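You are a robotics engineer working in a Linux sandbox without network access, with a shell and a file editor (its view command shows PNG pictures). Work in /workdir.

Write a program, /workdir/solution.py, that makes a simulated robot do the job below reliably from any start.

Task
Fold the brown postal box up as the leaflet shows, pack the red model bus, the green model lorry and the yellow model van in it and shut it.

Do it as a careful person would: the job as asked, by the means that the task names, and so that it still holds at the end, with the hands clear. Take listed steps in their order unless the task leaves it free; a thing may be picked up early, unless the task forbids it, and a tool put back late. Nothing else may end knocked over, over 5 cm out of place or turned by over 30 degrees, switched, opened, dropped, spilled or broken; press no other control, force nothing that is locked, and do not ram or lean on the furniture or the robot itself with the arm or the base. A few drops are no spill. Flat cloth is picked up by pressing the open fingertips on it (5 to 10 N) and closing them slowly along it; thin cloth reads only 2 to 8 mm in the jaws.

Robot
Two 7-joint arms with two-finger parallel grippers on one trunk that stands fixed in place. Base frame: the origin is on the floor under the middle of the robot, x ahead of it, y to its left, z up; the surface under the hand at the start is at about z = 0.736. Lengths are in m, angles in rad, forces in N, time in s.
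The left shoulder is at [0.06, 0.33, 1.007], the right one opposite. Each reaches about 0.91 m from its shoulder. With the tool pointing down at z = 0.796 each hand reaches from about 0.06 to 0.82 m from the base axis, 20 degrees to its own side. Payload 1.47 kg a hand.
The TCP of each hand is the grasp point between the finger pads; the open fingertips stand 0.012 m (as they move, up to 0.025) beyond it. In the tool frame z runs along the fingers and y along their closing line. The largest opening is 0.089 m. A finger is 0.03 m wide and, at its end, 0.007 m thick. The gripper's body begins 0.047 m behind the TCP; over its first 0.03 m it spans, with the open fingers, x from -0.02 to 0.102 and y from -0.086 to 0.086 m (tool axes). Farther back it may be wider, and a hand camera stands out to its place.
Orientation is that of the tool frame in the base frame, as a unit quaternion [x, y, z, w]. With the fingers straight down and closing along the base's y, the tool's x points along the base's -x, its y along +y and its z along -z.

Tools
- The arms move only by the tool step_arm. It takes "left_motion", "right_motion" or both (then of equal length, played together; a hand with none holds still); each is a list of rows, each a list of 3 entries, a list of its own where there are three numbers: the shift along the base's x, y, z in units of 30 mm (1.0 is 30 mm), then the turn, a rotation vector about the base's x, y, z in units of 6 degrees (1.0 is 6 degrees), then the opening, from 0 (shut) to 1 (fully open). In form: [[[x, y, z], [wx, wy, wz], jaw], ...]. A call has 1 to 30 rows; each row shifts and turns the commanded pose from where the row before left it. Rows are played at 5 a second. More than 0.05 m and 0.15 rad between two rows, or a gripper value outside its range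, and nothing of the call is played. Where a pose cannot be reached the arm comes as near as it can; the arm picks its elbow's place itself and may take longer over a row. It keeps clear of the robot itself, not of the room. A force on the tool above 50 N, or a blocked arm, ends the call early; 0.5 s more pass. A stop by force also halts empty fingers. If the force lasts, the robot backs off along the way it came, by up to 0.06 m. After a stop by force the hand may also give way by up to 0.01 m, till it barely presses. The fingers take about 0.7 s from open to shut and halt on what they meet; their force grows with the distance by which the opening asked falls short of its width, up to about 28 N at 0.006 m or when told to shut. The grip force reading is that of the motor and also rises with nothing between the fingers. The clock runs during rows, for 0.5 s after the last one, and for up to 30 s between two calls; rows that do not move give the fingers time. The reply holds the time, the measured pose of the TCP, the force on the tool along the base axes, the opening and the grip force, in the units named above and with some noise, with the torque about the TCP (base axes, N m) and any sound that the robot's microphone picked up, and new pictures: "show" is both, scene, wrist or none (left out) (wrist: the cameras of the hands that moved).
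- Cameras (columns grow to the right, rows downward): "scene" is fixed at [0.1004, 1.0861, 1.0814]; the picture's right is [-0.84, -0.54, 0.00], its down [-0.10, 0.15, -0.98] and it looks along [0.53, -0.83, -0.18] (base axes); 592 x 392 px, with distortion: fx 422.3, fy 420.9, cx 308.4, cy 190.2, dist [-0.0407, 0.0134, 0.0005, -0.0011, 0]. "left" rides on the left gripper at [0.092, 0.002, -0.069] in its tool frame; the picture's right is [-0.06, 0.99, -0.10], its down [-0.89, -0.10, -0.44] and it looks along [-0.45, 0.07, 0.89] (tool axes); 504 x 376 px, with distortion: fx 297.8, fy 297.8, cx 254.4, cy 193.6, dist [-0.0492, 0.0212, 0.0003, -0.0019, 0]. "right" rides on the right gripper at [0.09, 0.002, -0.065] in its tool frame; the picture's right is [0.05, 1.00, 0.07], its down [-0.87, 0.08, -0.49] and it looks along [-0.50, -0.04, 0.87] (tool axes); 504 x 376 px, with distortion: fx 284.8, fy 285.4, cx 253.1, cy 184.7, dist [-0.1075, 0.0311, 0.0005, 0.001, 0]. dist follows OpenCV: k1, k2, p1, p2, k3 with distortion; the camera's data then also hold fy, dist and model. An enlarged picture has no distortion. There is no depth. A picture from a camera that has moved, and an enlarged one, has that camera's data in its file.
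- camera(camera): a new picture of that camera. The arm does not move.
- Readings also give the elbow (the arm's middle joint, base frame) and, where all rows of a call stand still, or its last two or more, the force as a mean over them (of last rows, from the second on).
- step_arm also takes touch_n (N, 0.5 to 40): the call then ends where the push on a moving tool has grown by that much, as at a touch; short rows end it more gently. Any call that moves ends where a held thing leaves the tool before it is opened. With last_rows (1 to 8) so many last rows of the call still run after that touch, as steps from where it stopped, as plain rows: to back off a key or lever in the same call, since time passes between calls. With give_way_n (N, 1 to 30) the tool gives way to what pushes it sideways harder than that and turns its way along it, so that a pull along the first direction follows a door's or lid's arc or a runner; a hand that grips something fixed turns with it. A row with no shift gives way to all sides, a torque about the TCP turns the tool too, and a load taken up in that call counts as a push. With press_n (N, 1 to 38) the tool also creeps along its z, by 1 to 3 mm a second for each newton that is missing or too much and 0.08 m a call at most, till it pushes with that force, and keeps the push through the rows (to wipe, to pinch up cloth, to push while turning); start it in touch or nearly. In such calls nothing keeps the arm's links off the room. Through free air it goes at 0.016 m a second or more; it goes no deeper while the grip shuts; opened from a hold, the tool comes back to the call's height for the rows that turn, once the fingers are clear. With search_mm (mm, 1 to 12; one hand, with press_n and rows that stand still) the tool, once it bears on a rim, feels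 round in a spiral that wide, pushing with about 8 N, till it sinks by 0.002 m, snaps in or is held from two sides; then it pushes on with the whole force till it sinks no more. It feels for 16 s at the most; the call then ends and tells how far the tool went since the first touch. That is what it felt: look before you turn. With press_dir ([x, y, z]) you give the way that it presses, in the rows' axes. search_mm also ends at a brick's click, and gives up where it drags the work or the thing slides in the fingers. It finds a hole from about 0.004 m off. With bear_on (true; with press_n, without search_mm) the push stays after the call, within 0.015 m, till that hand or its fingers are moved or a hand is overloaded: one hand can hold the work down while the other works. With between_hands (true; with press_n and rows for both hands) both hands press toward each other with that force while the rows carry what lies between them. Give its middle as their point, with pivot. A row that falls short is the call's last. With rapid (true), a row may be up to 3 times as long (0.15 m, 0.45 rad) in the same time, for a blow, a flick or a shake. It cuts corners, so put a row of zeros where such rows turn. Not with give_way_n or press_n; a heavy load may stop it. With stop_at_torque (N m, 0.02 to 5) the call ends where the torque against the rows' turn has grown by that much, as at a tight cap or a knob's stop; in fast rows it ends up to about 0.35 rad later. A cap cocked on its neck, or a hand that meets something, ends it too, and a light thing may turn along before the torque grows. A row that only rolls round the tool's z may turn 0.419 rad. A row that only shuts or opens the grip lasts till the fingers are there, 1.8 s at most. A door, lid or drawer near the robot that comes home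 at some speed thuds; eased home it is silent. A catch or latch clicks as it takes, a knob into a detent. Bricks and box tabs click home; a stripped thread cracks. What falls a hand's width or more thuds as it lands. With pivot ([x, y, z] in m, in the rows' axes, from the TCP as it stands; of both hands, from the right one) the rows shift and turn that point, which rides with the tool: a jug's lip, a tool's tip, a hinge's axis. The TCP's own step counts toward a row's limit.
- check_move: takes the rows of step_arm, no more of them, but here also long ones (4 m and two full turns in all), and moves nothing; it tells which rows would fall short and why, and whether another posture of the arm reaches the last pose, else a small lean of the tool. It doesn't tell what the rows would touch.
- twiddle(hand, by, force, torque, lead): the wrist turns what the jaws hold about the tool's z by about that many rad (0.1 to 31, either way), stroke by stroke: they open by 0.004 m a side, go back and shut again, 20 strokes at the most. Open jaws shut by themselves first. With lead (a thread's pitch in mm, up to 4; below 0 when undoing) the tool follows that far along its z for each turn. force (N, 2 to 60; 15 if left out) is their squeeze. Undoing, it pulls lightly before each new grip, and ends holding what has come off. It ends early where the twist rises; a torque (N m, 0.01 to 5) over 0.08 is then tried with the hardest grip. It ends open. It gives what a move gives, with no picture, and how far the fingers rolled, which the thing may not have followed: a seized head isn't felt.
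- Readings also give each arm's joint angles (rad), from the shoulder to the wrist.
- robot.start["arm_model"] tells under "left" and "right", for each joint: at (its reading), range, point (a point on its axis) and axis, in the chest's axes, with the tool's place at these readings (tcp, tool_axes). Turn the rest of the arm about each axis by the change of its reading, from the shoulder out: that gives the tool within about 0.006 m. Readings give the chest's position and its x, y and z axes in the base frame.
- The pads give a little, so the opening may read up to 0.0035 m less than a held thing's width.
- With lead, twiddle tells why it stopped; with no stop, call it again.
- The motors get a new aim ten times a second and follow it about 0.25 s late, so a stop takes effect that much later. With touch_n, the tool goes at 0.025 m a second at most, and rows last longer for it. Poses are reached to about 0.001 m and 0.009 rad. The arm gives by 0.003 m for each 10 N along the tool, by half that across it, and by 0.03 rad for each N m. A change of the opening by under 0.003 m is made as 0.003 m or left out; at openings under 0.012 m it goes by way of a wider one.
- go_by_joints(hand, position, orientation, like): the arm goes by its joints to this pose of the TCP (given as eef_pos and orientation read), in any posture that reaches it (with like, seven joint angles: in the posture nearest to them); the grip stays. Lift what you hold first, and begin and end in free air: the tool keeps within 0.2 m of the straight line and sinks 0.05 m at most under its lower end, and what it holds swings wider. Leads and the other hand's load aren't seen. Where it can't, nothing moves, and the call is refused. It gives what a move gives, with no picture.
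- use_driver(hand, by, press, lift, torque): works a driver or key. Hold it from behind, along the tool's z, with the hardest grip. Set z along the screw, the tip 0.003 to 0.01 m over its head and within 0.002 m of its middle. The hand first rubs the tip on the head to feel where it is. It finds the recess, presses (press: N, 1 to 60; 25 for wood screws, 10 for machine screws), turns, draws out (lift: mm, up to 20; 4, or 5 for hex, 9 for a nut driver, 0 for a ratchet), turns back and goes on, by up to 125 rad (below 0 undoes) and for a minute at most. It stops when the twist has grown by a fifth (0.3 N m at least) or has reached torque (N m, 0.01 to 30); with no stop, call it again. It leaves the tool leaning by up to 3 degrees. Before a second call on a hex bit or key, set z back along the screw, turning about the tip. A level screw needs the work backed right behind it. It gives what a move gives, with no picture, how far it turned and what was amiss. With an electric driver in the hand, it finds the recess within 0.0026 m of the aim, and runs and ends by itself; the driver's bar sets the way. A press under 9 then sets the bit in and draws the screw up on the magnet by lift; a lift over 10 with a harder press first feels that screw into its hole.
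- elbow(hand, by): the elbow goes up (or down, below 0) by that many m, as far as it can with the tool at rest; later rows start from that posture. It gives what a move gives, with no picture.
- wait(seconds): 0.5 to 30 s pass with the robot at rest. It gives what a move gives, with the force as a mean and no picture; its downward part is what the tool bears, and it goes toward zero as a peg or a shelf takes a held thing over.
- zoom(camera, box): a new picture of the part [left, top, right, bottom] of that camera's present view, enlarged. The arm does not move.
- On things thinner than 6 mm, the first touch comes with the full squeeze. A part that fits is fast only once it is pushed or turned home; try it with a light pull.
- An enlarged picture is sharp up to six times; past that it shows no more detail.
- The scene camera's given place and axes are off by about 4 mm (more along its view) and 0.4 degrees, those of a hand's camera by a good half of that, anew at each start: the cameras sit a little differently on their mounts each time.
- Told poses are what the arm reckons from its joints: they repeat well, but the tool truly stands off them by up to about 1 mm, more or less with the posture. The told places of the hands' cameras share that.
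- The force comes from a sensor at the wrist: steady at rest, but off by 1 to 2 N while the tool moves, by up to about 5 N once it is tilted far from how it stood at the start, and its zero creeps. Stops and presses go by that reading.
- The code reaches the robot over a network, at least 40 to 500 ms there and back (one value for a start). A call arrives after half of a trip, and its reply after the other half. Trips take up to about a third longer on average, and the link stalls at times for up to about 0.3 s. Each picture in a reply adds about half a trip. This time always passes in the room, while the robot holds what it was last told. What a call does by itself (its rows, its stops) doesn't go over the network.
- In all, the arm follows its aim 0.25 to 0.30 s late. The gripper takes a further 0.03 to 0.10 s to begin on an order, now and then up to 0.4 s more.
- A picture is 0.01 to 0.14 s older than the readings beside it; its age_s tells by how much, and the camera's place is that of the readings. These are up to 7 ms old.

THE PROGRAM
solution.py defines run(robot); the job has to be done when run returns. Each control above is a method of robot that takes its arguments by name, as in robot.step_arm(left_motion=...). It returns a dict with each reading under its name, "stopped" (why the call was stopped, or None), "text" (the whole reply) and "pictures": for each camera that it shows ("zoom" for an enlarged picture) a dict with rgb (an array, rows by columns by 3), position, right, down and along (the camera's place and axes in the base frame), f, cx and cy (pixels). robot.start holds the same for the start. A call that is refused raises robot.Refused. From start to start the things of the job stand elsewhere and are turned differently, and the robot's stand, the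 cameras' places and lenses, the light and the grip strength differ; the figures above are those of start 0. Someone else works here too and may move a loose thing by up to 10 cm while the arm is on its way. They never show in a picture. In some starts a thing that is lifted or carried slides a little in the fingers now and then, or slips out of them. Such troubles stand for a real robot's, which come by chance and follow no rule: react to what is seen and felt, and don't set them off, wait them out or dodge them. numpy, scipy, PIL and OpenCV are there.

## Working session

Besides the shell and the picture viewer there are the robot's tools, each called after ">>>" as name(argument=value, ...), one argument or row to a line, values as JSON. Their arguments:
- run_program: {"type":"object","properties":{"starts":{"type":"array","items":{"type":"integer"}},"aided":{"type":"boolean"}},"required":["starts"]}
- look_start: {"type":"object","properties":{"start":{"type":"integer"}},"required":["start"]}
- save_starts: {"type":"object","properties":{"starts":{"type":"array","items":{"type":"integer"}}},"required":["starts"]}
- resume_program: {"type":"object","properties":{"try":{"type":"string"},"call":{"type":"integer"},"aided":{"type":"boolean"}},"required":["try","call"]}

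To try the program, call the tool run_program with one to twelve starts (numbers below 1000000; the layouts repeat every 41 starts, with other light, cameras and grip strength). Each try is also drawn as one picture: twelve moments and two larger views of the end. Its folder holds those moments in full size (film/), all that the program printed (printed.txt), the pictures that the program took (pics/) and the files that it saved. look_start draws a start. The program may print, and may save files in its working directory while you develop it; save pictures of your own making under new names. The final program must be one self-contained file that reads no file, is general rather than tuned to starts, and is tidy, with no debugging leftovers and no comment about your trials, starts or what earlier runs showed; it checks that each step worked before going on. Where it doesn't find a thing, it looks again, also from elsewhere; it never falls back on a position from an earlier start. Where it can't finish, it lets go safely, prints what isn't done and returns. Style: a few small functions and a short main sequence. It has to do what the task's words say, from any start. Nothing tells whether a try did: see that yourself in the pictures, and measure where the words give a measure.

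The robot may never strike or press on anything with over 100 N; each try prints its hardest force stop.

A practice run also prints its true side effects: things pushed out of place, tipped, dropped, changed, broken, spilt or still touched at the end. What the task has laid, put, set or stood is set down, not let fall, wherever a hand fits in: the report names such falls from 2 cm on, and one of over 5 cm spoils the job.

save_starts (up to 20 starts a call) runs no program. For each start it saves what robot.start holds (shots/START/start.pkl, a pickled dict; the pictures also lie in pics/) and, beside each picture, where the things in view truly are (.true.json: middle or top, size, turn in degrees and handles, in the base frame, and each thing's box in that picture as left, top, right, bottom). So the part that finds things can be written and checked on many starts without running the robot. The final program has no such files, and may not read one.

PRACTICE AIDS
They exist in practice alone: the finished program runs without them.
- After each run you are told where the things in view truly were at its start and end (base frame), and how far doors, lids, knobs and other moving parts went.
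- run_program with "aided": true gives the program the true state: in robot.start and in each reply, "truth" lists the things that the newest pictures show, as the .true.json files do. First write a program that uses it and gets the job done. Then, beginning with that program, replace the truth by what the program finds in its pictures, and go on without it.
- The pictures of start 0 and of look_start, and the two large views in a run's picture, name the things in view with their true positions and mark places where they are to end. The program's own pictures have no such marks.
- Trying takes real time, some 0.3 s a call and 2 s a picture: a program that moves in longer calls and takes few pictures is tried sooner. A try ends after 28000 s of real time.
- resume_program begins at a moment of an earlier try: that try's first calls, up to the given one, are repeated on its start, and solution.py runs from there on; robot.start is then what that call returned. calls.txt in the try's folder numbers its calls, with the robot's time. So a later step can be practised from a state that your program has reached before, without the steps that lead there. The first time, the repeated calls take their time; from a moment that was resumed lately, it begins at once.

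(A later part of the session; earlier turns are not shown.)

>>> run_program(
  starts=[0,12,19,37,39,28,31,35,18,34],
  aided=true,
)

```text
start 0: the program ran to its end; ended at 13 s after 5 calls; force stops 0; side effects: none; picture: runs/037_start0/film.png
truly, at the start (base frame, m): brown postal box middle [0.596, 0.17, 0.738], turned -88.0 degrees; red model bus middle [0.505, -0.164, 0.755], turned -89.0 degrees; brown postal box inside top [0.597, 0.17, 0.739], turned -88.0 degrees; green model lorry middle [0.561, -0.149, 0.756], turned 75.0 degrees; yellow model van middle [0.455, -0.15, 0.756], turned -73.0 degrees; model board middle [0.5, -0.164, 0.741], turned -89.0 degrees; brown postal box inner wall middle [0.441, 0.166, 0.738], turned to -0.0 degrees (shut 90.0, open 0.0); brown postal box wall top middle [0.47, 0.167, 0.738], turned to -0.0 degrees (shut 90.0, open 0.0); brown postal box front wall middle [0.499, 0.167, 0.738], turned to -0.0 degrees (shut 90.0, open 0.0); brown postal box left front ear middle [0.495, 0.279, 0.738], turned to -0.0 degrees (shut 90.0, open 0.0); brown postal box right front ear middle [0.501, 0.056, 0.738], turned to -0.0 degrees (shut 90.0, open 0.0); brown postal box left side middle [0.593, 0.282, 0.738], turned to -0.0 degrees (shut 90.0, open 0.0); brown postal box right side middle [0.599, 0.058, 0.738], turned to -0.0 degrees (shut 90.0, open 0.0); brown postal box back wall middle [0.693, 0.173, 0.738], turned to -0.0 degrees (shut 90.0, open 0.0); brown postal box left back ear middle [0.689, 0.285, 0.738], turned to 0.0 degrees (shut 90.0, open 0.0); props drawer middle [0.549, -0.586, 0.668], slid to 0.0 (shut 0.0, open 0.328)
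truly, at the end (base frame, m): brown postal box middle [0.596, 0.17, 0.738], turned -88.0 degrees; red model bus middle [0.505, -0.164, 0.755], turned -89.0 degrees; brown postal box inside top [0.597, 0.17, 0.739], turned -88.0 degrees; green model lorry middle [0.561, -0.149, 0.756], turned 75.0 degrees; yellow model van middle [0.455, -0.15, 0.756], turned -73.0 degrees; model board middle [0.5, -0.164, 0.741], turned -89.0 degrees; brown postal box right front ear middle [0.501, 0.056, 0.738], turned to -0.0 degrees (shut 90.0, open 0.0); brown postal box right side middle [0.599, 0.058, 0.738], turned to -0.0 degrees (shut 90.0, open 0.0); brown postal box right back ear middle [0.696, 0.061, 0.738], turned to 0.0 degrees (shut 90.0, open 0.0); brown postal box left front ear middle [0.495, 0.279, 0.738], turned to -0.0 degrees (shut 90.0, open 0.0); brown postal box front wall middle [0.499, 0.167, 0.738], turned to -0.0 degrees (shut 90.0, open 0.0); brown postal box wall top middle [0.47, 0.167, 0.738], turned to -0.0 degrees (shut 90.0, open 0.0); brown postal box inner wall middle [0.441, 0.166, 0.738], turned to -0.0 degrees (shut 90.0, open 0.0); brown postal box left side middle [0.593, 0.282, 0.738], turned to -0.0 degrees (shut 90.0, open 0.0); brown postal box back wall middle [0.693, 0.173, 0.738], turned to -0.0 degrees (shut 90.0, open 0.0); brown postal box right lid wing middle [0.791, 0.074, 0.738], turned to 0.0 degrees (shut 90.0, open 0.0)
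truly, parts that move: brown postal box inner wall turns from 90 (shut) to 0 (open) degrees: -0 at the start, -0 to -0 on the way, -0 at the end; brown postal box wall top turns from 90 (shut) to 0 (open) degrees: -0 at the start, -0 to -0 on the way, -0 at the end; brown postal box front wall turns from 90 (shut) to 0 (open) degrees: -0 at the start, -0 to -0 on the way, -0 at the end; brown postal box left front ear turns from 90 (shut) to 0 (open) degrees: -0 at the start, -0 to -0 on the way, -0 at the end; brown postal box right front ear turns from 90 (shut) to 0 (open) degrees: -0 at the start, -0 to -0 on the way, -0 at the end; brown postal box left side turns from 90 (shut) to 0 (open) degrees: -0 at the start, -0 to -0 on the way, -0 at the end; brown postal box right side turns from 90 (shut) to 0 (open) degrees: -0 at the start, -0 to -0 on the way, -0 at the end; brown postal box back wall turns from 90 (shut) to 0 (open) degrees: -0 at the start, -0 to -0 on the way, -0 at the end

start 12: the program ran to its end; ended at 16 s after 5 calls; force stops 0; side effects: none; picture: runs/037_start12/film.png
truly, at the start (base frame, m): brown postal box middle [0.572, 0.149, 0.747], turned -91.0 degrees; red model bus middle [0.661, -0.153, 0.765], turned -123.0 degrees; brown postal box inside top [0.573, 0.149, 0.748], turned -91.0 degrees; green model lorry middle [0.547, -0.069, 0.764], turned -135.0 degrees; yellow model van middle [0.622, -0.097, 0.765], turned -63.0 degrees; light tent light switch middle [0.532, -0.418, 0.849], turned to -10.0 degrees (shut -10.0, open 10.0); model board middle [0.607, -0.118, 0.75], turned 53.0 degrees; brown postal box wall top middle [0.446, 0.151, 0.747], turned to -0.0 degrees (shut 90.0, open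 0.0); brown postal box inner wall middle [0.417, 0.151, 0.747], turned to -0.0 degrees (shut 90.0, open 0.0); brown postal box front wall middle [0.474, 0.15, 0.747], turned to -0.0 degrees (shut 90.0, open 0.0); brown postal box left front ear middle [0.476, 0.262, 0.747], turned to -0.0 degrees (shut 90.0, open 0.0); brown postal box right front ear middle [0.473, 0.038, 0.747], turned to -0.0 degrees (shut 90.0, open 0.0); brown postal box left side middle [0.573, 0.261, 0.747], turned to -0.0 degrees (shut 90.0, open 0.0); brown postal box right side middle [0.57, 0.037, 0.747], turned to -0.0 degrees (shut 90.0, open 0.0); brown postal box back wall middle [0.669, 0.148, 0.747], turned to -0.0 degrees (shut 90.0, open 0.0); brown postal box left back ear middle [0.67, 0.26, 0.747], turned to 0.0 degrees (shut 90.0, open 0.0)
truly, at the end (base frame, m): brown postal box middle [0.572, 0.149, 0.747], turned -91.0 degrees; red model bus middle [0.661, -0.153, 0.765], turned -123.0 degrees; brown postal box inside top [0.573, 0.149, 0.748], turned -91.0 degrees; green model lorry middle [0.547, -0.069, 0.764], turned -135.0 degrees; yellow model van middle [0.622, -0.097, 0.765], turned -63.0 degrees; model board middle [0.607, -0.118, 0.75], turned 53.0 degrees; brown postal box right side middle [0.57, 0.037, 0.747], turned to -0.0 degrees (shut 90.0, open 0.0); brown postal box right back ear middle [0.667, 0.036, 0.747], turned to 0.0 degrees (shut 90.0, open 0.0); brown postal box right front ear middle [0.473, 0.038, 0.747], turned to -0.0 degrees (shut 90.0, open 0.0); brown postal box right lid wing middle [0.763, 0.045, 0.747], turned to 0.0 degrees (shut 90.0, open 0.0); brown postal box back wall middle [0.669, 0.148, 0.747], turned to -0.0 degrees (shut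 90.0, open 0.0); brown postal box front wall middle [0.474, 0.15, 0.747], turned to -0.0 degrees (shut 90.0, open 0.0); brown postal box left front ear middle [0.476, 0.262, 0.747], turned to -0.0 degrees (shut 90.0, open 0.0); brown postal box lid middle [0.761, 0.147, 0.747], turned to 0.0 degrees (shut 90.0, open 0.0); brown postal box wall top middle [0.446, 0.151, 0.747], turned to -0.0 degrees (shut 90.0, open 0.0); brown postal box inner wall middle [0.417, 0.151, 0.747], turned to -0.0 degrees (shut 90.0, open 0.0)
truly, parts that move: light tent light switch turns from -10 (shut) to 10 (open) degrees: -10 at the start, -10 to -10 on the way, -10 at the end; brown postal box wall top turns from 90 (shut) to 0 (open) degrees: -0 at the start, -0 to -0 on the way, -0 at the end; brown postal box inner wall turns from 90 (shut) to 0 (open) degrees: -0 at the start, -0 to -0 on the way, -0 at the end; brown postal box front wall turns from 90 (shut) to 0 (open) degrees: -0 at the start, -0 to -0 on the way, -0 at the end; brown postal box left front ear turns from 90 (shut) to 0 (open) degrees: -0 at the start, -0 to -0 on the way, -0 at the end; brown postal box right front ear turns from 90 (shut) to 0 (open) degrees: -0 at the start, -0 to -0 on the way, -0 at the end; brown postal box left side turns from 90 (shut) to 0 (open) degrees: -0 at the start, -0 to -0 on the way, -0 at the end; brown postal box right side turns from 90 (shut) to 0 (open) degrees: -0 at the start, -0 to -0 on the way, -0 at the end

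start 19: the program ran to its end; ended at 15 s after 5 calls; force stops 0; side effects: none; picture: runs/037_start19/film.png
truly, at the start (base frame, m): brown postal box middle [0.401, 0.238, 0.742], turned 6.0 degrees; red model bus middle [0.47, -0.027, 0.761], turned -117.0 degrees; brown postal box inside top [0.401, 0.24, 0.743], turned 6.0 degrees; green model lorry middle [0.355, -0.016, 0.76], turned -119.0 degrees; yellow model van middle [0.395, -0.044, 0.761], turned -137.0 degrees; model board middle [0.4, -0.031, 0.745], turned -98.0 degrees; brown postal box front wall middle [0.412, 0.142, 0.742], turned to -0.0 degrees (shut 90.0, open 0.0); brown postal box back wall middle [0.39, 0.335, 0.742], turned to -0.0 degrees (shut 90.0, open 0.0); brown postal box left side middle [0.289, 0.226, 0.742], turned to -0.0 degrees (shut 90.0, open 0.0); brown postal box right side middle [0.512, 0.251, 0.742], turned to -0.0 degrees (shut 90.0, open 0.0); brown postal box wall top middle [0.415, 0.113, 0.742], turned to -0.0 degrees (shut 90.0, open 0.0); brown postal box left front ear middle [0.301, 0.129, 0.742], turned to -0.0 degrees (shut 90.0, open 0.0); brown postal box right front ear middle [0.523, 0.154, 0.742], turned to -0.0 degrees (shut 90.0, open 0.0); brown postal box left back ear middle [0.279, 0.322, 0.742], turned to 0.0 degrees (shut 90.0, open 0.0); brown postal box inner wall middle [0.418, 0.085, 0.742], turned to -0.0 degrees (shut 90.0, open 0.0); brown postal box right back ear middle [0.501, 0.347, 0.742], turned to 0.0 degrees (shut 90.0, open 0.0)
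truly, at the end (base frame, m): brown postal box middle [0.401, 0.238, 0.742], turned 6.0 degrees; red model bus middle [0.47, -0.027, 0.761], turned -117.0 degrees; brown postal box inside top [0.401, 0.24, 0.743], turned 6.0 degrees; green model lorry middle [0.355, -0.016, 0.76], turned -119.0 degrees; yellow model van middle [0.395, -0.044, 0.761], turned -137.0 degrees; model board middle [0.4, -0.031, 0.745], turned -98.0 degrees; brown postal box inner wall middle [0.418, 0.085, 0.742], turned to -0.0 degrees (shut 90.0, open 0.0); brown postal box wall top middle [0.415, 0.113, 0.742], turned to -0.0 degrees (shut 90.0, open 0.0); brown postal box front wall middle [0.412, 0.142, 0.742], turned to -0.0 degrees (shut 90.0, open 0.0); brown postal box left front ear middle [0.301, 0.129, 0.742], turned to -0.0 degrees (shut 90.0, open 0.0); brown postal box right front ear middle [0.523, 0.154, 0.742], turned to -0.0 degrees (shut 90.0, open 0.0); brown postal box back wall middle [0.39, 0.335, 0.742], turned to -0.0 degrees (shut 90.0, open 0.0); brown postal box left side middle [0.289, 0.226, 0.742], turned to -0.0 degrees (shut 90.0, open 0.0); brown postal box lid middle [0.379, 0.427, 0.742], turned to 0.0 degrees (shut 90.0, open 0.0); brown postal box right back ear middle [0.501, 0.347, 0.742], turned to 0.0 degrees (shut 90.0, open 0.0); brown postal box right side middle [0.512, 0.251, 0.742], turned to -0.0 degrees (shut 90.0, open 0.0)
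truly, parts that move: brown postal box front wall turns from 90 (shut) to 0 (open) degrees: -0 at the start, -0 to -0 on the way, -0 at the end; brown postal box back wall turns from 90 (shut) to 0 (open) degrees: -0 at the start, -0 to -0 on the way, -0 at the end; brown postal box left side turns from 90 (shut) to 0 (open) degrees: -0 at the start, -0 to -0 on the way, -0 at the end; brown postal box right side turns from 90 (shut) to 0 (open) degrees: -0 at the start, -0 to -0 on the way, -0 at the end; brown postal box wall top turns from 90 (shut) to 0 (open) degrees: -0 at the start, -0 to -0 on the way, -0 at the end; brown postal box left front ear turns from 90 (shut) to 0 (open) degrees: -0 at the start, -0 to -0 on the way, -0 at the end; brown postal box right front ear turns from 90 (shut) to 0 (open) degrees: -0 at the start, -0 to -0 on the way, -0 at the end; brown postal box left back ear turns from 90 (shut) to 0 (open) degrees: 0 at the start, 0 to 0 on the way, 0 at the end

start 37: the program ran to its end; ended at 15 s after 5 calls; force stops 0; side effects: none; picture: runs/037_start37/film.png
truly, at the start (base frame, m): brown postal box middle [0.433, 0.159, 0.749], turned -61.0 degrees; red model bus middle [0.346, -0.185, 0.768], turned 166.0 degrees; brown postal box inside top [0.434, 0.16, 0.75], turned -61.0 degrees; green model lorry middle [0.4, -0.165, 0.769], turned -62.0 degrees; yellow model van middle [0.468, -0.131, 0.768], turned -141.0 degrees; model board middle [0.412, -0.166, 0.752], turned 106.0 degrees; brown postal box left side middle [0.378, 0.257, 0.749], turned to -0.0 degrees (shut 90.0, open 0.0); brown postal box left back ear middle [0.462, 0.304, 0.749], turned to 0.0 degrees (shut 90.0, open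 0.0); brown postal box back wall middle [0.517, 0.207, 0.749], turned to -0.0 degrees (shut 90.0, open 0.0); brown postal box left front ear middle [0.293, 0.209, 0.749], turned to -0.0 degrees (shut 90.0, open 0.0); brown postal box front wall middle [0.348, 0.112, 0.749], turned to -0.0 degrees (shut 90.0, open 0.0); brown postal box right front ear middle [0.402, 0.014, 0.749], turned to -0.0 degrees (shut 90.0, open 0.0); brown postal box wall top middle [0.323, 0.098, 0.749], turned to 0.0 degrees (shut 90.0, open 0.0); brown postal box right side middle [0.487, 0.061, 0.749], turned to -0.0 degrees (shut 90.0, open 0.0); brown postal box inner wall middle [0.298, 0.084, 0.749], turned to 0.0 degrees (shut 90.0, open 0.0); brown postal box left lid wing middle [0.551, 0.342, 0.749], turned to 0.0 degrees (shut 90.0, open 0.0)
truly, at the end (base frame, m): brown postal box middle [0.433, 0.159, 0.749], turned -61.0 degrees; red model bus middle [0.346, -0.185, 0.768], turned 166.0 degrees; brown postal box inside top [0.434, 0.16, 0.75], turned -61.0 degrees; green model lorry middle [0.4, -0.165, 0.769], turned -62.0 degrees; yellow model van middle [0.468, -0.131, 0.768], turned -141.0 degrees; model board middle [0.412, -0.166, 0.752], turned 106.0 degrees; brown postal box right front ear middle [0.402, 0.014, 0.749], turned to -0.0 degrees (shut 90.0, open 0.0); brown postal box right side middle [0.487, 0.061, 0.749], turned to -0.0 degrees (shut 90.0, open 0.0); brown postal box inner wall middle [0.298, 0.084, 0.749], turned to 0.0 degrees (shut 90.0, open 0.0); brown postal box wall top middle [0.323, 0.098, 0.749], turned to 0.0 degrees (shut 90.0, open 0.0); brown postal box left back ear middle [0.462, 0.304, 0.749], turned to 0.0 degrees (shut 90.0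, open 0.0); brown postal box front wall middle [0.348, 0.112, 0.749], turned to -0.0 degrees (shut 90.0, open 0.0); brown postal box left side middle [0.378, 0.257, 0.749], turned to -0.0 degrees (shut 90.0, open 0.0); brown postal box left lid wing middle [0.551, 0.342, 0.749], turned to 0.0 degrees (shut 90.0, open 0.0); brown postal box right back ear middle [0.572, 0.109, 0.749], turned to 0.0 degrees (shut 90.0, open 0.0); brown postal box left front ear middle [0.293, 0.209, 0.749], turned to -0.0 degrees (shut 90.0, open 0.0)
truly, parts that move: brown postal box left side turns from 90 (shut) to 0 (open) degrees: -0 at the start, -0 to -0 on the way, -0 at the end; brown postal box left back ear turns from 90 (shut) to 0 (open) degrees: 0 at the start, 0 to 0 on the way, 0 at the end; brown postal box back wall turns from 90 (shut) to 0 (open) degrees: -0 at the start, -0 to -0 on the way, -0 at the end; brown postal box left front ear turns from 90 (shut) to 0 (open) degrees: -0 at the start, -0 to -0 on the way, -0 at the end; brown postal box front wall turns from 90 (shut) to 0 (open) degrees: -0 at the start, -0 to -0 on the way, -0 at the end; brown postal box right front ear turns from 90 (shut) to 0 (open) degrees: -0 at the start, -0 to -0 on the way, -0 at the end; brown postal box wall top turns from 90 (shut) to 0 (open) degrees: 0 at the start, 0 to 0 on the way, 0 at the end; brown postal box right side turns from 90 (shut) to 0 (open) degrees: -0 at the start, -0 to -0 on the way, -0 at the end

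start 39: the program ran to its end; ended at 11 s after 5 calls; force stops 0; side effects: none; picture: runs/037_start39/film.png
truly, at the start (base frame, m): brown postal box middle [0.502, -0.038, 0.746], turned -141.0 degrees; red model bus middle [0.472, -0.306, 0.765], turned 110.0 degrees; brown postal box inside top [0.503, -0.039, 0.748], turned -141.0 degrees; green model lorry middle [0.349, -0.264, 0.764], turned 36.0 degrees; yellow model van middle [0.418, -0.257, 0.765], turned 69.0 degrees; brown postal box front wall middle [0.442, 0.038, 0.746], turned to -0.0 degrees (shut 90.0, open 0.0); brown postal box wall top middle [0.424, 0.061, 0.746], turned to -0.0 degrees (shut 90.0, open 0.0); brown postal box inner wall middle [0.406, 0.083, 0.746], turned to -0.0 degrees (shut 90.0, open 0.0); brown postal box right front ear middle [0.354, -0.031, 0.746], turned to -0.0 degrees (shut 90.0, open 0.0); brown postal box left front ear middle [0.529, 0.108, 0.746], turned to -0.0 degrees (shut 90.0, open 0.0); light tent light switch middle [0.409, -0.598, 0.85], turned to -10.0 degrees (shut -10.0, open 10.0); brown postal box right side middle [0.415, -0.108, 0.746], turned to -0.0 degrees (shut 90.0, open 0.0); brown postal box left side middle [0.59, 0.032, 0.746], turned to -0.0 degrees (shut 90.0, open 0.0); brown postal box back wall middle [0.563, -0.114, 0.746], turned to -0.0 degrees (shut 90.0, open 0.0); model board middle [0.412, -0.284, 0.749], turned 64.0 degrees; brown postal box right back ear middle [0.475, -0.183, 0.746], turned to 0.0 degrees (shut 90.0, open 0.0)
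truly, at the end (base frame, m): brown postal box middle [0.502, -0.038, 0.746], turned -141.0 degrees; red model bus middle [0.472, -0.306, 0.765], turned 110.0 degrees; brown postal box inside top [0.503, -0.039, 0.748], turned -141.0 degrees; green model lorry middle [0.349, -0.264, 0.764], turned 36.0 degrees; yellow model van middle [0.418, -0.257, 0.765], turned 69.0 degrees; model board middle [0.412, -0.284, 0.749], turned 64.0 degrees; brown postal box right back ear middle [0.475, -0.183, 0.746], turned to 0.0 degrees (shut 90.0, open 0.0); brown postal box right side middle [0.415, -0.108, 0.746], turned to -0.0 degrees (shut 90.0, open 0.0); brown postal box right lid wing middle [0.543, -0.251, 0.746], turned to 0.0 degrees (shut 90.0, open 0.0); brown postal box back wall middle [0.563, -0.114, 0.746], turned to -0.0 degrees (shut 90.0, open 0.0); brown postal box right front ear middle [0.354, -0.031, 0.746], turned to -0.0 degrees (shut 90.0, open 0.0); brown postal box lid middle [0.62, -0.186, 0.746], turned to 0.0 degrees (shut 90.0, open 0.0); brown postal box front wall middle [0.442, 0.038, 0.746], turned to -0.0 degrees (shut 90.0, open 0.0); brown postal box lid flap middle [0.675, -0.254, 0.746], turned to 0.0 degrees (shut 90.0, open 0.0); brown postal box wall top middle [0.424, 0.061, 0.746], turned to -0.0 degrees (shut 90.0, open 0.0); brown postal box left back ear middle [0.65, -0.044, 0.746], turned to 0.0 degrees (shut 90.0, open 0.0)
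truly, parts that move: brown postal box front wall turns from 90 (shut) to 0 (open) degrees: -0 at the start, -0 to -0 on the way, -0 at the end; brown postal box wall top turns from 90 (shut) to 0 (open) degrees: -0 at the start, -0 to -0 on the way, -0 at the end; brown postal box inner wall turns from 90 (shut) to 0 (open) degrees: -0 at the start, -0 to -0 on the way, -0 at the end; brown postal box right front ear turns from 90 (shut) to 0 (open) degrees: -0 at the start, -0 to -0 on the way, -0 at the end; brown postal box left front ear turns from 90 (shut) to 0 (open) degrees: -0 at the start, -0 to -0 on the way, -0 at the end; light tent light switch turns from -10 (shut) to 10 (open) degrees: -10 at the start, -10 to -10 on the way, -10 at the end; brown postal box right side turns from 90 (shut) to 0 (open) degrees: -0 at the start, -0 to -0 on the way, -0 at the end; brown postal box left side turns from 90 (shut) to 0 (open) degrees: -0 at the start, -0 to -0 on the way, -0 at the end

start 28: the program ran to its end; ended at 13 s after 5 calls; force stops 0; side effects: none; picture: runs/037_start28/film.png
truly, at the start (base frame, m): brown postal box middle [0.407, 0.159, 0.735], turned -28.0 degrees; red model bus middle [0.469, -0.164, 0.753], turned 74.0 degrees; brown postal box inside top [0.408, 0.161, 0.736], turned -28.0 degrees; green model lorry middle [0.441, -0.098, 0.754], turned 85.0 degrees; yellow model van middle [0.378, -0.084, 0.754], turned -69.0 degrees; brown postal box back wall middle [0.452, 0.245, 0.735], turned to -0.0 degrees (shut 90.0, open 0.0); brown postal box right back ear middle [0.551, 0.193, 0.735], turned to 0.0 degrees (shut 90.0, open 0.0); brown postal box right side middle [0.507, 0.107, 0.735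], turned to -0.0 degrees (shut 90.0, open 0.0); brown postal box lid middle [0.495, 0.327, 0.735], turned to 0.0 degrees (shut 90.0, open 0.0); brown postal box left back ear middle [0.353, 0.297, 0.735], turned to 0.0 degrees (shut 90.0, open 0.0); model board middle [0.429, -0.12, 0.738], turned -110.0 degrees; brown postal box right lid wing middle [0.586, 0.283, 0.735], turned to 0.0 degrees (shut 90.0, open 0.0); brown postal box left side middle [0.308, 0.211, 0.735], turned to -0.0 degrees (shut 90.0, open 0.0); light tent light switch middle [0.542, -0.416, 0.835], turned to -10.0 degrees (shut -10.0, open 10.0); brown postal box front wall middle [0.362, 0.073, 0.735], turned to -0.0 degrees (shut 90.0, open 0.0); brown postal box right front ear middle [0.461, 0.021, 0.735], turned to -0.0 degrees (shut 90.0, open 0.0)
truly, at the end (base frame, m): brown postal box middle [0.407, 0.159, 0.735], turned -28.0 degrees; red model bus middle [0.469, -0.164, 0.753], turned 74.0 degrees; brown postal box inside top [0.408, 0.161, 0.736], turned -28.0 degrees; green model lorry middle [0.441, -0.098, 0.754], turned 85.0 degrees; yellow model van middle [0.378, -0.084, 0.754], turned -69.0 degrees; model board middle [0.429, -0.12, 0.738], turned -110.0 degrees; brown postal box right front ear middle [0.461, 0.021, 0.735], turned to -0.0 degrees (shut 90.0, open 0.0); brown postal box inner wall middle [0.335, 0.022, 0.735], turned to -0.0 degrees (shut 90.0, open 0.0); brown postal box wall top middle [0.349, 0.048, 0.735], turned to -0.0 degrees (shut 90.0, open 0.0); brown postal box front wall middle [0.362, 0.073, 0.735], turned to -0.0 degrees (shut 90.0, open 0.0); brown postal box right side middle [0.507, 0.107, 0.735], turned to -0.0 degrees (shut 90.0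, open 0.0); brown postal box left lid wing middle [0.407, 0.377, 0.735], turned to 0.0 degrees (shut 90.0, open 0.0); brown postal box left back ear middle [0.353, 0.297, 0.735], turned to 0.0 degrees (shut 90.0, open 0.0); brown postal box left front ear middle [0.263, 0.125, 0.735], turned to -0.0 degrees (shut 90.0, open 0.0); brown postal box lid middle [0.495, 0.327, 0.735], turned to 0.0 degrees (shut 90.0, open 0.0); brown postal box back wall middle [0.452, 0.245, 0.735], turned to -0.0 degrees (shut 90.0, open 0.0)
truly, parts that move: brown postal box back wall turns from 90 (shut) to 0 (open) degrees: -0 at the start, -0 to -0 on the way, -0 at the end; brown postal box right back ear turns from 90 (shut) to 0 (open) degrees: 0 at the start, 0 to 0 on the way, 0 at the end; brown postal box right side turns from 90 (shut) to 0 (open) degrees: -0 at the start, -0 to -0 on the way, -0 at the end; brown postal box lid turns from 90 (shut) to 0 (open) degrees: 0 at the start, 0 to 0 on the way, 0 at the end; brown postal box left back ear turns from 90 (shut) to 0 (open) degrees: 0 at the start, 0 to 0 on the way, 0 at the end; brown postal box right lid wing turns from 90 (shut) to 0 (open) degrees: 0 at the start, 0 to 0 on the way, 0 at the end; brown postal box left side turns from 90 (shut) to 0 (open) degrees: -0 at the start, -0 to -0 on the way, -0 at the end; light tent light switch turns from -10 (shut) to 10 (open) degrees: -10 at the start, -10 to -10 on the way, -10 at the end

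start 31: the program ran to its end; ended at 15 s after 5 calls; force stops 0; side effects: none; picture: runs/037_start31/film.png
truly, at the start (base frame, m): brown postal box middle [0.387, 0.222, 0.75], turned -4.0 degrees; red model bus middle [0.453, -0.161, 0.768], turned -2.0 degrees; brown postal box inside top [0.387, 0.223, 0.752], turned -4.0 degrees; green model lorry middle [0.413, -0.102, 0.768], turned -111.0 degrees; yellow model van middle [0.376, -0.067, 0.768], turned 91.0 degrees; model board middle [0.405, -0.114, 0.753], turned -134.0 degrees; brown postal box right side middle [0.499, 0.215, 0.75], turned to -0.0 degrees (shut 90.0, open 0.0); brown postal box front wall middle [0.381, 0.124, 0.75], turned to -0.0 degrees (shut 90.0, open 0.0); brown postal box wall top middle [0.379, 0.096, 0.75], turned to -0.0 degrees (shut 90.0, open 0.0); brown postal box right front ear middle [0.493, 0.117, 0.75], turned to -0.0 degrees (shut 90.0, open 0.0); brown postal box back wall middle [0.393, 0.319, 0.75], turned to -0.0 degrees (shut 90.0, open 0.0); brown postal box right back ear middle [0.505, 0.311, 0.75], turned to 0.0 degrees (shut 90.0, open 0.0); brown postal box inner wall middle [0.377, 0.067, 0.75], turned to -0.0 degrees (shut 90.0, open 0.0); brown postal box lid middle [0.399, 0.41, 0.75], turned to 0.0 degrees (shut 90.0, open 0.0); brown postal box right lid wing middle [0.5, 0.407, 0.75], turned to 0.0 degrees (shut 90.0, open 0.0); brown postal box left lid wing middle [0.298, 0.42, 0.75], turned to 0.0 degrees (shut 90.0, open 0.0)
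truly, at the end (base frame, m): brown postal box middle [0.387, 0.222, 0.75], turned -4.0 degrees; red model bus middle [0.453, -0.161, 0.768], turned -2.0 degrees; brown postal box inside top [0.387, 0.223, 0.752], turned -4.0 degrees; green model lorry middle [0.413, -0.102, 0.768], turned -111.0 degrees; yellow model van middle [0.376, -0.067, 0.768], turned 91.0 degrees; model board middle [0.405, -0.114, 0.753], turned -134.0 degrees; brown postal box inner wall middle [0.377, 0.067, 0.75], turned to -0.0 degrees (shut 90.0, open 0.0); brown postal box wall top middle [0.379, 0.096, 0.75], turned to -0.0 degrees (shut 90.0, open 0.0); brown postal box front wall middle [0.381, 0.124, 0.75], turned to -0.0 degrees (shut 90.0, open 0.0); brown postal box right front ear middle [0.493, 0.117, 0.75], turned to -0.0 degrees (shut 90.0, open 0.0); brown postal box back wall middle [0.393, 0.319, 0.75], turned to -0.0 degrees (shut 90.0, open 0.0); brown postal box lid middle [0.399, 0.41, 0.75], turned to 0.0 degrees (shut 90.0, open 0.0); brown postal box left front ear middle [0.269, 0.131, 0.75], turned to -0.0 degrees (shut 90.0, open 0.0); brown postal box right back ear middle [0.505, 0.311, 0.75], turned to 0.0 degrees (shut 90.0, open 0.0); brown postal box right lid wing middle [0.5, 0.407, 0.75], turned to 0.0 degrees (shut 90.0, open 0.0); brown postal box left back ear middle [0.282, 0.325, 0.75], turned to 0.0 degrees (shut 90.0, open 0.0)
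truly, parts that move: brown postal box right side turns from 90 (shut) to 0 (open) degrees: -0 at the start, -0 to -0 on the way, -0 at the end; brown postal box front wall turns from 90 (shut) to 0 (open) degrees: -0 at the start, -0 to -0 on the way, -0 at the end; brown postal box wall top turns from 90 (shut) to 0 (open) degrees: -0 at the start, -0 to -0 on the way, -0 at the end; brown postal box right front ear turns from 90 (shut) to 0 (open) degrees: -0 at the start, -0 to -0 on the way, -0 at the end; brown postal box back wall turns from 90 (shut) to 0 (open) degrees: -0 at the start, -0 to -0 on the way, -0 at the end; brown postal box right back ear turns from 90 (shut) to 0 (open) degrees: 0 at the start, 0 to 0 on the way, 0 at the end; brown postal box inner wall turns from 90 (shut) to 0 (open) degrees: -0 at the start, -0 to -0 on the way, -0 at the end; brown postal box lid turns from 90 (shut) to 0 (open) degrees: 0 at the start, 0 to 0 on the way, 0 at the end

start 35: the program ran to its end; ended at 15 s after 5 calls; force stops 0; side effects: none; picture: runs/037_start35/film.png
truly, at the start (base frame, m): brown postal box middle [0.495, 0.128, 0.738], turned 60.0 degrees; red model bus middle [0.396, -0.155, 0.756], turned -9.0 degrees; brown postal box inside top [0.494, 0.129, 0.739], turned 60.0 degrees; green model lorry middle [0.313, -0.236, 0.756], turned -132.0 degrees; yellow model van middle [0.355, -0.195, 0.756], turned -51.0 degrees; brown postal box back wall middle [0.411, 0.176, 0.738], turned to -0.0 degrees (shut 90.0, open 0.0); brown postal box left back ear middle [0.356, 0.078, 0.738], turned to 0.0 degrees (shut 90.0, open 0.0); brown postal box left side middle [0.44, 0.03, 0.738], turned to -0.0 degrees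 (shut 90.0, open 0.0); brown postal box right back ear middle [0.467, 0.273, 0.738], turned to 0.0 degrees (shut 90.0, open 0.0); brown postal box lid middle [0.331, 0.221, 0.738], turned to 0.0 degrees (shut 90.0, open 0.0); brown postal box right side middle [0.551, 0.225, 0.738], turned to -0.0 degrees (shut 90.0, open 0.0); brown postal box front wall middle [0.58, 0.08, 0.738], turned to -0.0 degrees (shut 90.0, open 0.0); brown postal box left lid wing middle [0.278, 0.135, 0.738], turned to 0.0 degrees (shut 90.0, open 0.0); model board middle [0.351, -0.199, 0.741], turned -46.0 degrees; brown postal box right lid wing middle [0.378, 0.311, 0.738], turned to 0.0 degrees (shut 90.0, open 0.0); brown postal box left front ear middle [0.525, -0.018, 0.738], turned to -0.0 degrees (shut 90.0, open 0.0)
truly, at the end (base frame, m): brown postal box middle [0.495, 0.128, 0.738], turned 60.0 degrees; red model bus middle [0.396, -0.155, 0.756], turned -9.0 degrees; brown postal box inside top [0.494, 0.129, 0.739], turned 60.0 degrees; green model lorry middle [0.313, -0.236, 0.756], turned -132.0 degrees; yellow model van middle [0.355, -0.195, 0.756], turned -51.0 degrees; model board middle [0.351, -0.199, 0.741], turned -46.0 degrees; brown postal box left side middle [0.44, 0.03, 0.738], turned to -0.0 degrees (shut 90.0, open 0.0); brown postal box left front ear middle [0.525, -0.018, 0.738], turned to -0.0 degrees (shut 90.0, open 0.0); brown postal box left back ear middle [0.356, 0.078, 0.738], turned to 0.0 degrees (shut 90.0, open 0.0); brown postal box right lid wing middle [0.378, 0.311, 0.738], turned to 0.0 degrees (shut 90.0, open 0.0); brown postal box right back ear middle [0.467, 0.273, 0.738], turned to 0.0 degrees (shut 90.0, open 0.0); brown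 postal box lid middle [0.331, 0.221, 0.738], turned to 0.0 degrees (shut 90.0, open 0.0); brown postal box lid flap middle [0.255, 0.265, 0.738], turned to 0.0 degrees (shut 90.0, open 0.0); brown postal box left lid wing middle [0.278, 0.135, 0.738], turned to 0.0 degrees (shut 90.0, open 0.0); brown postal box back wall middle [0.411, 0.176, 0.738], turned to -0.0 degrees (shut 90.0, open 0.0); small yellow t-shirt middle [0.478, 0.566, 0.766], its own corners (two of the hem, then the upper outer ends) [[0.425, 0.546, 0.738], [0.434, 0.609, 0.738], [0.454, 0.66, 0.737], [0.524, 0.551, 0.737]], the middle of its top edge [0.463, 0.616, 0.769], 21% lying open
truly, parts that move: brown postal box back wall turns from 90 (shut) to 0 (open) degrees: -0 at the start, -0 to -0 on the way, -0 at the end; brown postal box left back ear turns from 90 (shut) to 0 (open) degrees: 0 at the start, 0 to 0 on the way, 0 at the end; brown postal box left side turns from 90 (shut) to 0 (open) degrees: -0 at the start, -0 to -0 on the way, -0 at the end; brown postal box right back ear turns from 90 (shut) to 0 (open) degrees: 0 at the start, 0 to 0 on the way, 0 at the end; brown postal box lid turns from 90 (shut) to 0 (open) degrees: 0 at the start, 0 to 0 on the way, 0 at the end; brown postal box right side turns from 90 (shut) to 0 (open) degrees: -0 at the start, -0 to -0 on the way, -0 at the end; brown postal box front wall turns from 90 (shut) to 0 (open) degrees: -0 at the start, -0 to -0 on the way, -0 at the end; brown postal box left lid wing turns from 90 (shut) to 0 (open) degrees: 0 at the start, 0 to 0 on the way, 0 at the end

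start 18: the program ran to its end; ended at 16 s after 5 calls; force stops 0; side effects: none; picture: runs/037_start18/film.png
truly, at the start (base frame, m): brown postal box middle [0.518, 0.186, 0.738], turned -166.0 degrees; red model bus middle [0.503, -0.198, 0.756], turned 57.0 degrees; brown postal box inside top [0.518, 0.184, 0.74], turned -166.0 degrees; green model lorry middle [0.42, -0.098, 0.757], turned -90.0 degrees; yellow model van middle [0.457, -0.149, 0.757], turned -132.0 degrees; brown postal box front wall middle [0.494, 0.28, 0.738], turned to -0.0 degrees (shut 90.0, open 0.0); model board middle [0.442, -0.164, 0.741], turned -140.0 degrees; brown postal box right side middle [0.409, 0.158, 0.738], turned to -0.0 degrees (shut 90.0, open 0.0); brown postal box wall top middle [0.487, 0.308, 0.738], turned to -0.0 degrees (shut 90.0, open 0.0); brown postal box back wall middle [0.542, 0.091, 0.738], turned to -0.0 degrees (shut 90.0, open 0.0); brown postal box left side middle [0.627, 0.213, 0.738], turned to -0.0 degrees (shut 90.0, open 0.0); brown postal box right front ear middle [0.385, 0.252, 0.738], turned to -0.0 degrees (shut 90.0, open 0.0); brown postal box inner wall middle [0.48, 0.335, 0.738], turned to -0.0 degrees (shut 90.0, open 0.0); brown postal box left front ear middle [0.602, 0.308, 0.738], turned to -0.0 degrees (shut 90.0, open 0.0); brown postal box right lid wing middle [0.467, -0.026, 0.738], turned to 0.0 degrees (shut 90.0, open 0.0); brown postal box right back ear middle [0.433, 0.064, 0.738], turned to 0.0 degrees (shut 90.0, open 0.0)
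truly, at the end (base frame, m): brown postal box middle [0.518, 0.186, 0.738], turned -166.0 degrees; red model bus middle [0.503, -0.198, 0.756], turned 57.0 degrees; brown postal box inside top [0.518, 0.184, 0.74], turned -166.0 degrees; green model lorry middle [0.42, -0.098, 0.757], turned -90.0 degrees; yellow model van middle [0.457, -0.149, 0.757], turned -132.0 degrees; model board middle [0.442, -0.164, 0.741], turned -140.0 degrees; brown postal box right lid wing middle [0.467, -0.026, 0.738], turned to 0.0 degrees (shut 90.0, open 0.0); brown postal box lid flap middle [0.586, -0.083, 0.738], turned to 0.0 degrees (shut 90.0, open 0.0); brown postal box lid middle [0.565, 0.002, 0.738], turned to 0.0 degrees (shut 90.0, open 0.0); brown postal box right back ear middle [0.433, 0.064, 0.738], turned to 0.0 degrees (shut 90.0, open 0.0); brown postal box back wall middle [0.542, 0.091, 0.738], turned to -0.0 degrees (shut 90.0, open 0.0); brown postal box left lid wing middle [0.664, 0.024, 0.738], turned to 0.0 degrees (shut 90.0, open 0.0); brown postal box inner wall middle [0.48, 0.335, 0.738], turned to -0.0 degrees (shut 90.0, open 0.0); brown postal box wall top middle [0.487, 0.308, 0.738], turned to -0.0 degrees (shut 90.0, open 0.0); brown postal box right front ear middle [0.385, 0.252, 0.738], turned to -0.0 degrees (shut 90.0, open 0.0); brown postal box front wall middle [0.494, 0.28, 0.738], turned to -0.0 degrees (shut 90.0, open 0.0)
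truly, parts that move: brown postal box front wall turns from 90 (shut) to 0 (open) degrees: -0 at the start, -0 to -0 on the way, -0 at the end; brown postal box right side turns from 90 (shut) to 0 (open) degrees: -0 at the start, -0 to -0 on the way, -0 at the end; brown postal box wall top turns from 90 (shut) to 0 (open) degrees: -0 at the start, -0 to -0 on the way, -0 at the end; brown postal box back wall turns from 90 (shut) to 0 (open) degrees: -0 at the start, -0 to -0 on the way, -0 at the end; brown postal box left side turns from 90 (shut) to 0 (open) degrees: -0 at the start, -0 to -0 on the way, -0 at the end; brown postal box right front ear turns from 90 (shut) to 0 (open) degrees: -0 at the start, -0 to -0 on the way, -0 at the end; brown postal box inner wall turns from 90 (shut) to 0 (open) degrees: -0 at the start, -0 to -0 on the way, -0 at the end; brown postal box left front ear turns from 90 (shut) to 0 (open) degrees: -0 at the start, -0 to -0 on the way, -0 at the end

start 34: the program ran to its end; ended at 15 s after 5 calls; force stops 0; side effects: none; picture: runs/037_start34/film.png
truly, at the start (base frame, m): brown postal box middle [0.533, 0.051, 0.735], turned 44.0 degrees; red model bus middle [0.455, -0.2, 0.755], turned -7.0 degrees; brown postal box inside top [0.531, 0.052, 0.736], turned 44.0 degrees; green model lorry middle [0.477, -0.276, 0.753], turned -154.0 degrees; yellow model van middle [0.398, -0.142, 0.755], turned -166.0 degrees; brown postal box back wall middle [0.465, 0.12, 0.735], turned to -0.0 degrees (shut 90.0, open 0.0); brown postal box left back ear middle [0.385, 0.042, 0.735], turned to 0.0 degrees (shut 90.0, open 0.0); brown postal box left side middle [0.452, -0.028, 0.735], turned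 to -0.0 degrees (shut 90.0, open 0.0); brown postal box lid middle [0.4, 0.186, 0.735], turned to 0.0 degrees (shut 90.0, open 0.0); brown postal box left lid wing middle [0.326, 0.118, 0.735], turned to 0.0 degrees (shut 90.0, open 0.0); brown postal box right back ear middle [0.545, 0.198, 0.735], turned to 0.0 degrees (shut 90.0, open 0.0); light tent light switch middle [0.557, -0.533, 0.836], turned to -10.0 degrees (shut -10.0, open 10.0); brown postal box right side middle [0.613, 0.129, 0.735], turned to -0.0 degrees (shut 90.0, open 0.0); brown postal box right lid wing middle [0.471, 0.259, 0.735], turned to 0.0 degrees (shut 90.0, open 0.0); brown postal box front wall middle [0.601, -0.019, 0.735], turned to -0.0 degrees (shut 90.0, open 0.0); brown postal box left front ear middle [0.521, -0.097, 0.735], turned to -0.0 degrees (shut 90.0, open 0.0)
truly, at the end (base frame, m): brown postal box middle [0.533, 0.051, 0.735], turned 44.0 degrees; red model bus middle [0.455, -0.2, 0.755], turned -7.0 degrees; brown postal box inside top [0.531, 0.052, 0.736], turned 44.0 degrees; green model lorry middle [0.477, -0.276, 0.753], turned -154.0 degrees; yellow model van middle [0.398, -0.142, 0.755], turned -166.0 degrees; model board middle [0.446, -0.203, 0.738], turned -154.0 degrees; brown postal box left front ear middle [0.521, -0.097, 0.735], turned to -0.0 degrees (shut 90.0, open 0.0); brown postal box left side middle [0.452, -0.028, 0.735], turned to -0.0 degrees (shut 90.0, open 0.0); brown postal box left back ear middle [0.385, 0.042, 0.735], turned to 0.0 degrees (shut 90.0, open 0.0); brown postal box front wall middle [0.601, -0.019, 0.735], turned to -0.0 degrees (shut 90.0, open 0.0); brown postal box wall top middle [0.621, -0.039, 0.735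], turned to -0.0 degrees (shut 90.0, open 0.0); brown postal box inner wall middle [0.641, -0.06, 0.735], turned to -0.0 degrees (shut 90.0, open 0.0); brown postal box right lid wing middle [0.471, 0.259, 0.735], turned to 0.0 degrees (shut 90.0, open 0.0); brown postal box lid flap middle [0.339, 0.249, 0.735], turned to 0.0 degrees (shut 90.0, open 0.0); brown postal box back wall middle [0.465, 0.12, 0.735], turned to -0.0 degrees (shut 90.0, open 0.0); brown postal box lid middle [0.4, 0.186, 0.735], turned to 0.0 degrees (shut 90.0, open 0.0)
truly, parts that move: brown postal box back wall turns from 90 (shut) to 0 (open) degrees: -0 at the start, -0 to -0 on the way, -0 at the end; brown postal box left back ear turns from 90 (shut) to 0 (open) degrees: 0 at the start, 0 to 0 on the way, 0 at the end; brown postal box left side turns from 90 (shut) to 0 (open) degrees: -0 at the start, -0 to -0 on the way, -0 at the end; brown postal box lid turns from 90 (shut) to 0 (open) degrees: 0 at the start, 0 to 0 on the way, 0 at the end; brown postal box left lid wing turns from 90 (shut) to 0 (open) degrees: 0 at the start, 0 to 0 on the way, 0 at the end; brown postal box right back ear turns from 90 (shut) to 0 (open) degrees: 0 at the start, 0 to 0 on the way, 0 at the end; light tent light switch turns from -10 (shut) to 10 (open) degrees: -10 at the start, -10 to -10 on the way, -10 at the end; brown postal box right side turns from 90 (shut) to 0 (open) degrees: -0 at the start, -0 to -0 on the way, -0 at the end
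```

```bash
cd /workdir; ls runs | tail -10; cat runs/04[0-6]*/log.txt; ls runs/040*/pics | head -50
```

```text
037_start0
037_start12
037_start18
037_start19
037_start28
037_start31
037_start34
037_start35
037_start37
037_start39cat: 'runs/04[0-6]*/log.txt': No such file or directory
ls: cannot access 'runs/040*/pics': No such file or directory
```

```bash
cd /workdir; cat runs/037*/log.txt | head -20; cat > tmp/ld.py <<'E'
import pickle,sys,numpy as np,cv2
sys.path.insert(0,'/workdir/dev')
S37=[0,12,19,37,39,28,31,35,18,34]
def tape(run): return pickle.load(open(f'/workdir/runs/{run}/tape.pkl','rb'))
def mont(ims,cols,f='tmp/a.png',scale=1):
    ims=[cv2.resize(i,None,fx=scale,fy=scale,interpolation=cv2.INTER_AREA) if scale!=1 else i for i in ims]
    ims=[np.dstack([i]*3) if i.ndim==2 else i for i in ims]
    while len(ims)%cols: ims.append(ims[0]*0)
    cv2.imwrite(f,np.vstack([np.hstack(ims[i:i+cols]) for i in range(0,len(ims),cols)])[:,:,::-1])
E
python3 - <<'E'
import sys; sys.path.insert(0,'tmp')
from ld import *
ims=[]
for s in (31,39):
    st,rec=tape(f'037_start{s}')
    for h in ('left','right'): ims+=[r[2]['pictures'][h]['rgb'] for r in rec[:4]]
mont(ims,4,scale=.8)
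mont([tape(f'037_start{s}')[1][4][2]['pictures']['right']['rgb'] for s in S37[:9]],3,'tmp/b.png')
E
```

```text
[5] [ 0.504  -0.1618  1.0085] [ 507.         -154.33333333  755.66666667]
[5] [ 0.6088 -0.108   1.0176] [ 610.         -106.33333333  764.66666667]
[5] [ 0.4633 -0.1546  1.0098] [ 460.         -148.33333333  756.66666667]
[5] [ 0.4088 -0.0334  1.0119] [406.66666667 -29.         760.66666667]
[5] [ 0.4307 -0.1197  1.0074] [ 429.33333333 -115.33333333  753.66666667]
[5] [ 0.4112 -0.1178  1.0259] [ 414. -110.  768.]
[5] [ 0.4381 -0.2108  1.0049] [ 443.33333333 -206.          754.33333333]
[5] [ 0.3575 -0.1994  1.0095] [ 354.66666667 -195.33333333  756.        ]
[5] [ 0.4017 -0.1618  1.0204] [ 404.66666667 -160.33333333  768.33333333]
[2]    ! right hand out of reach, approached as far as the arm can: row 5 (row 5: joint 7 at its end (1 is at the shoulder); short by 0.0 m and 0.087 rad)
[3]    ! right hand out of reach, approached as far as the arm can: row 1 (row 1: joint 7 at its end (1 is at the shoulder); short by 0.0 m and 0.122 rad)
[4]    ! right hand out of reach, approached as far as the arm can: row 1 (row 1: joint 7 at its end (1 is at the shoulder); short by 0.0 m and 0.122 rad)
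[5]    ! left hand out of reach, approached as far as the arm can: row 17 (row 17: the arm would meet the robot's body; short by 0.004 m and 0.052 rad)
[5] [ 0.4044 -0.2756  1.026 ] [ 413.         -275.66666667  764.66666667]
```

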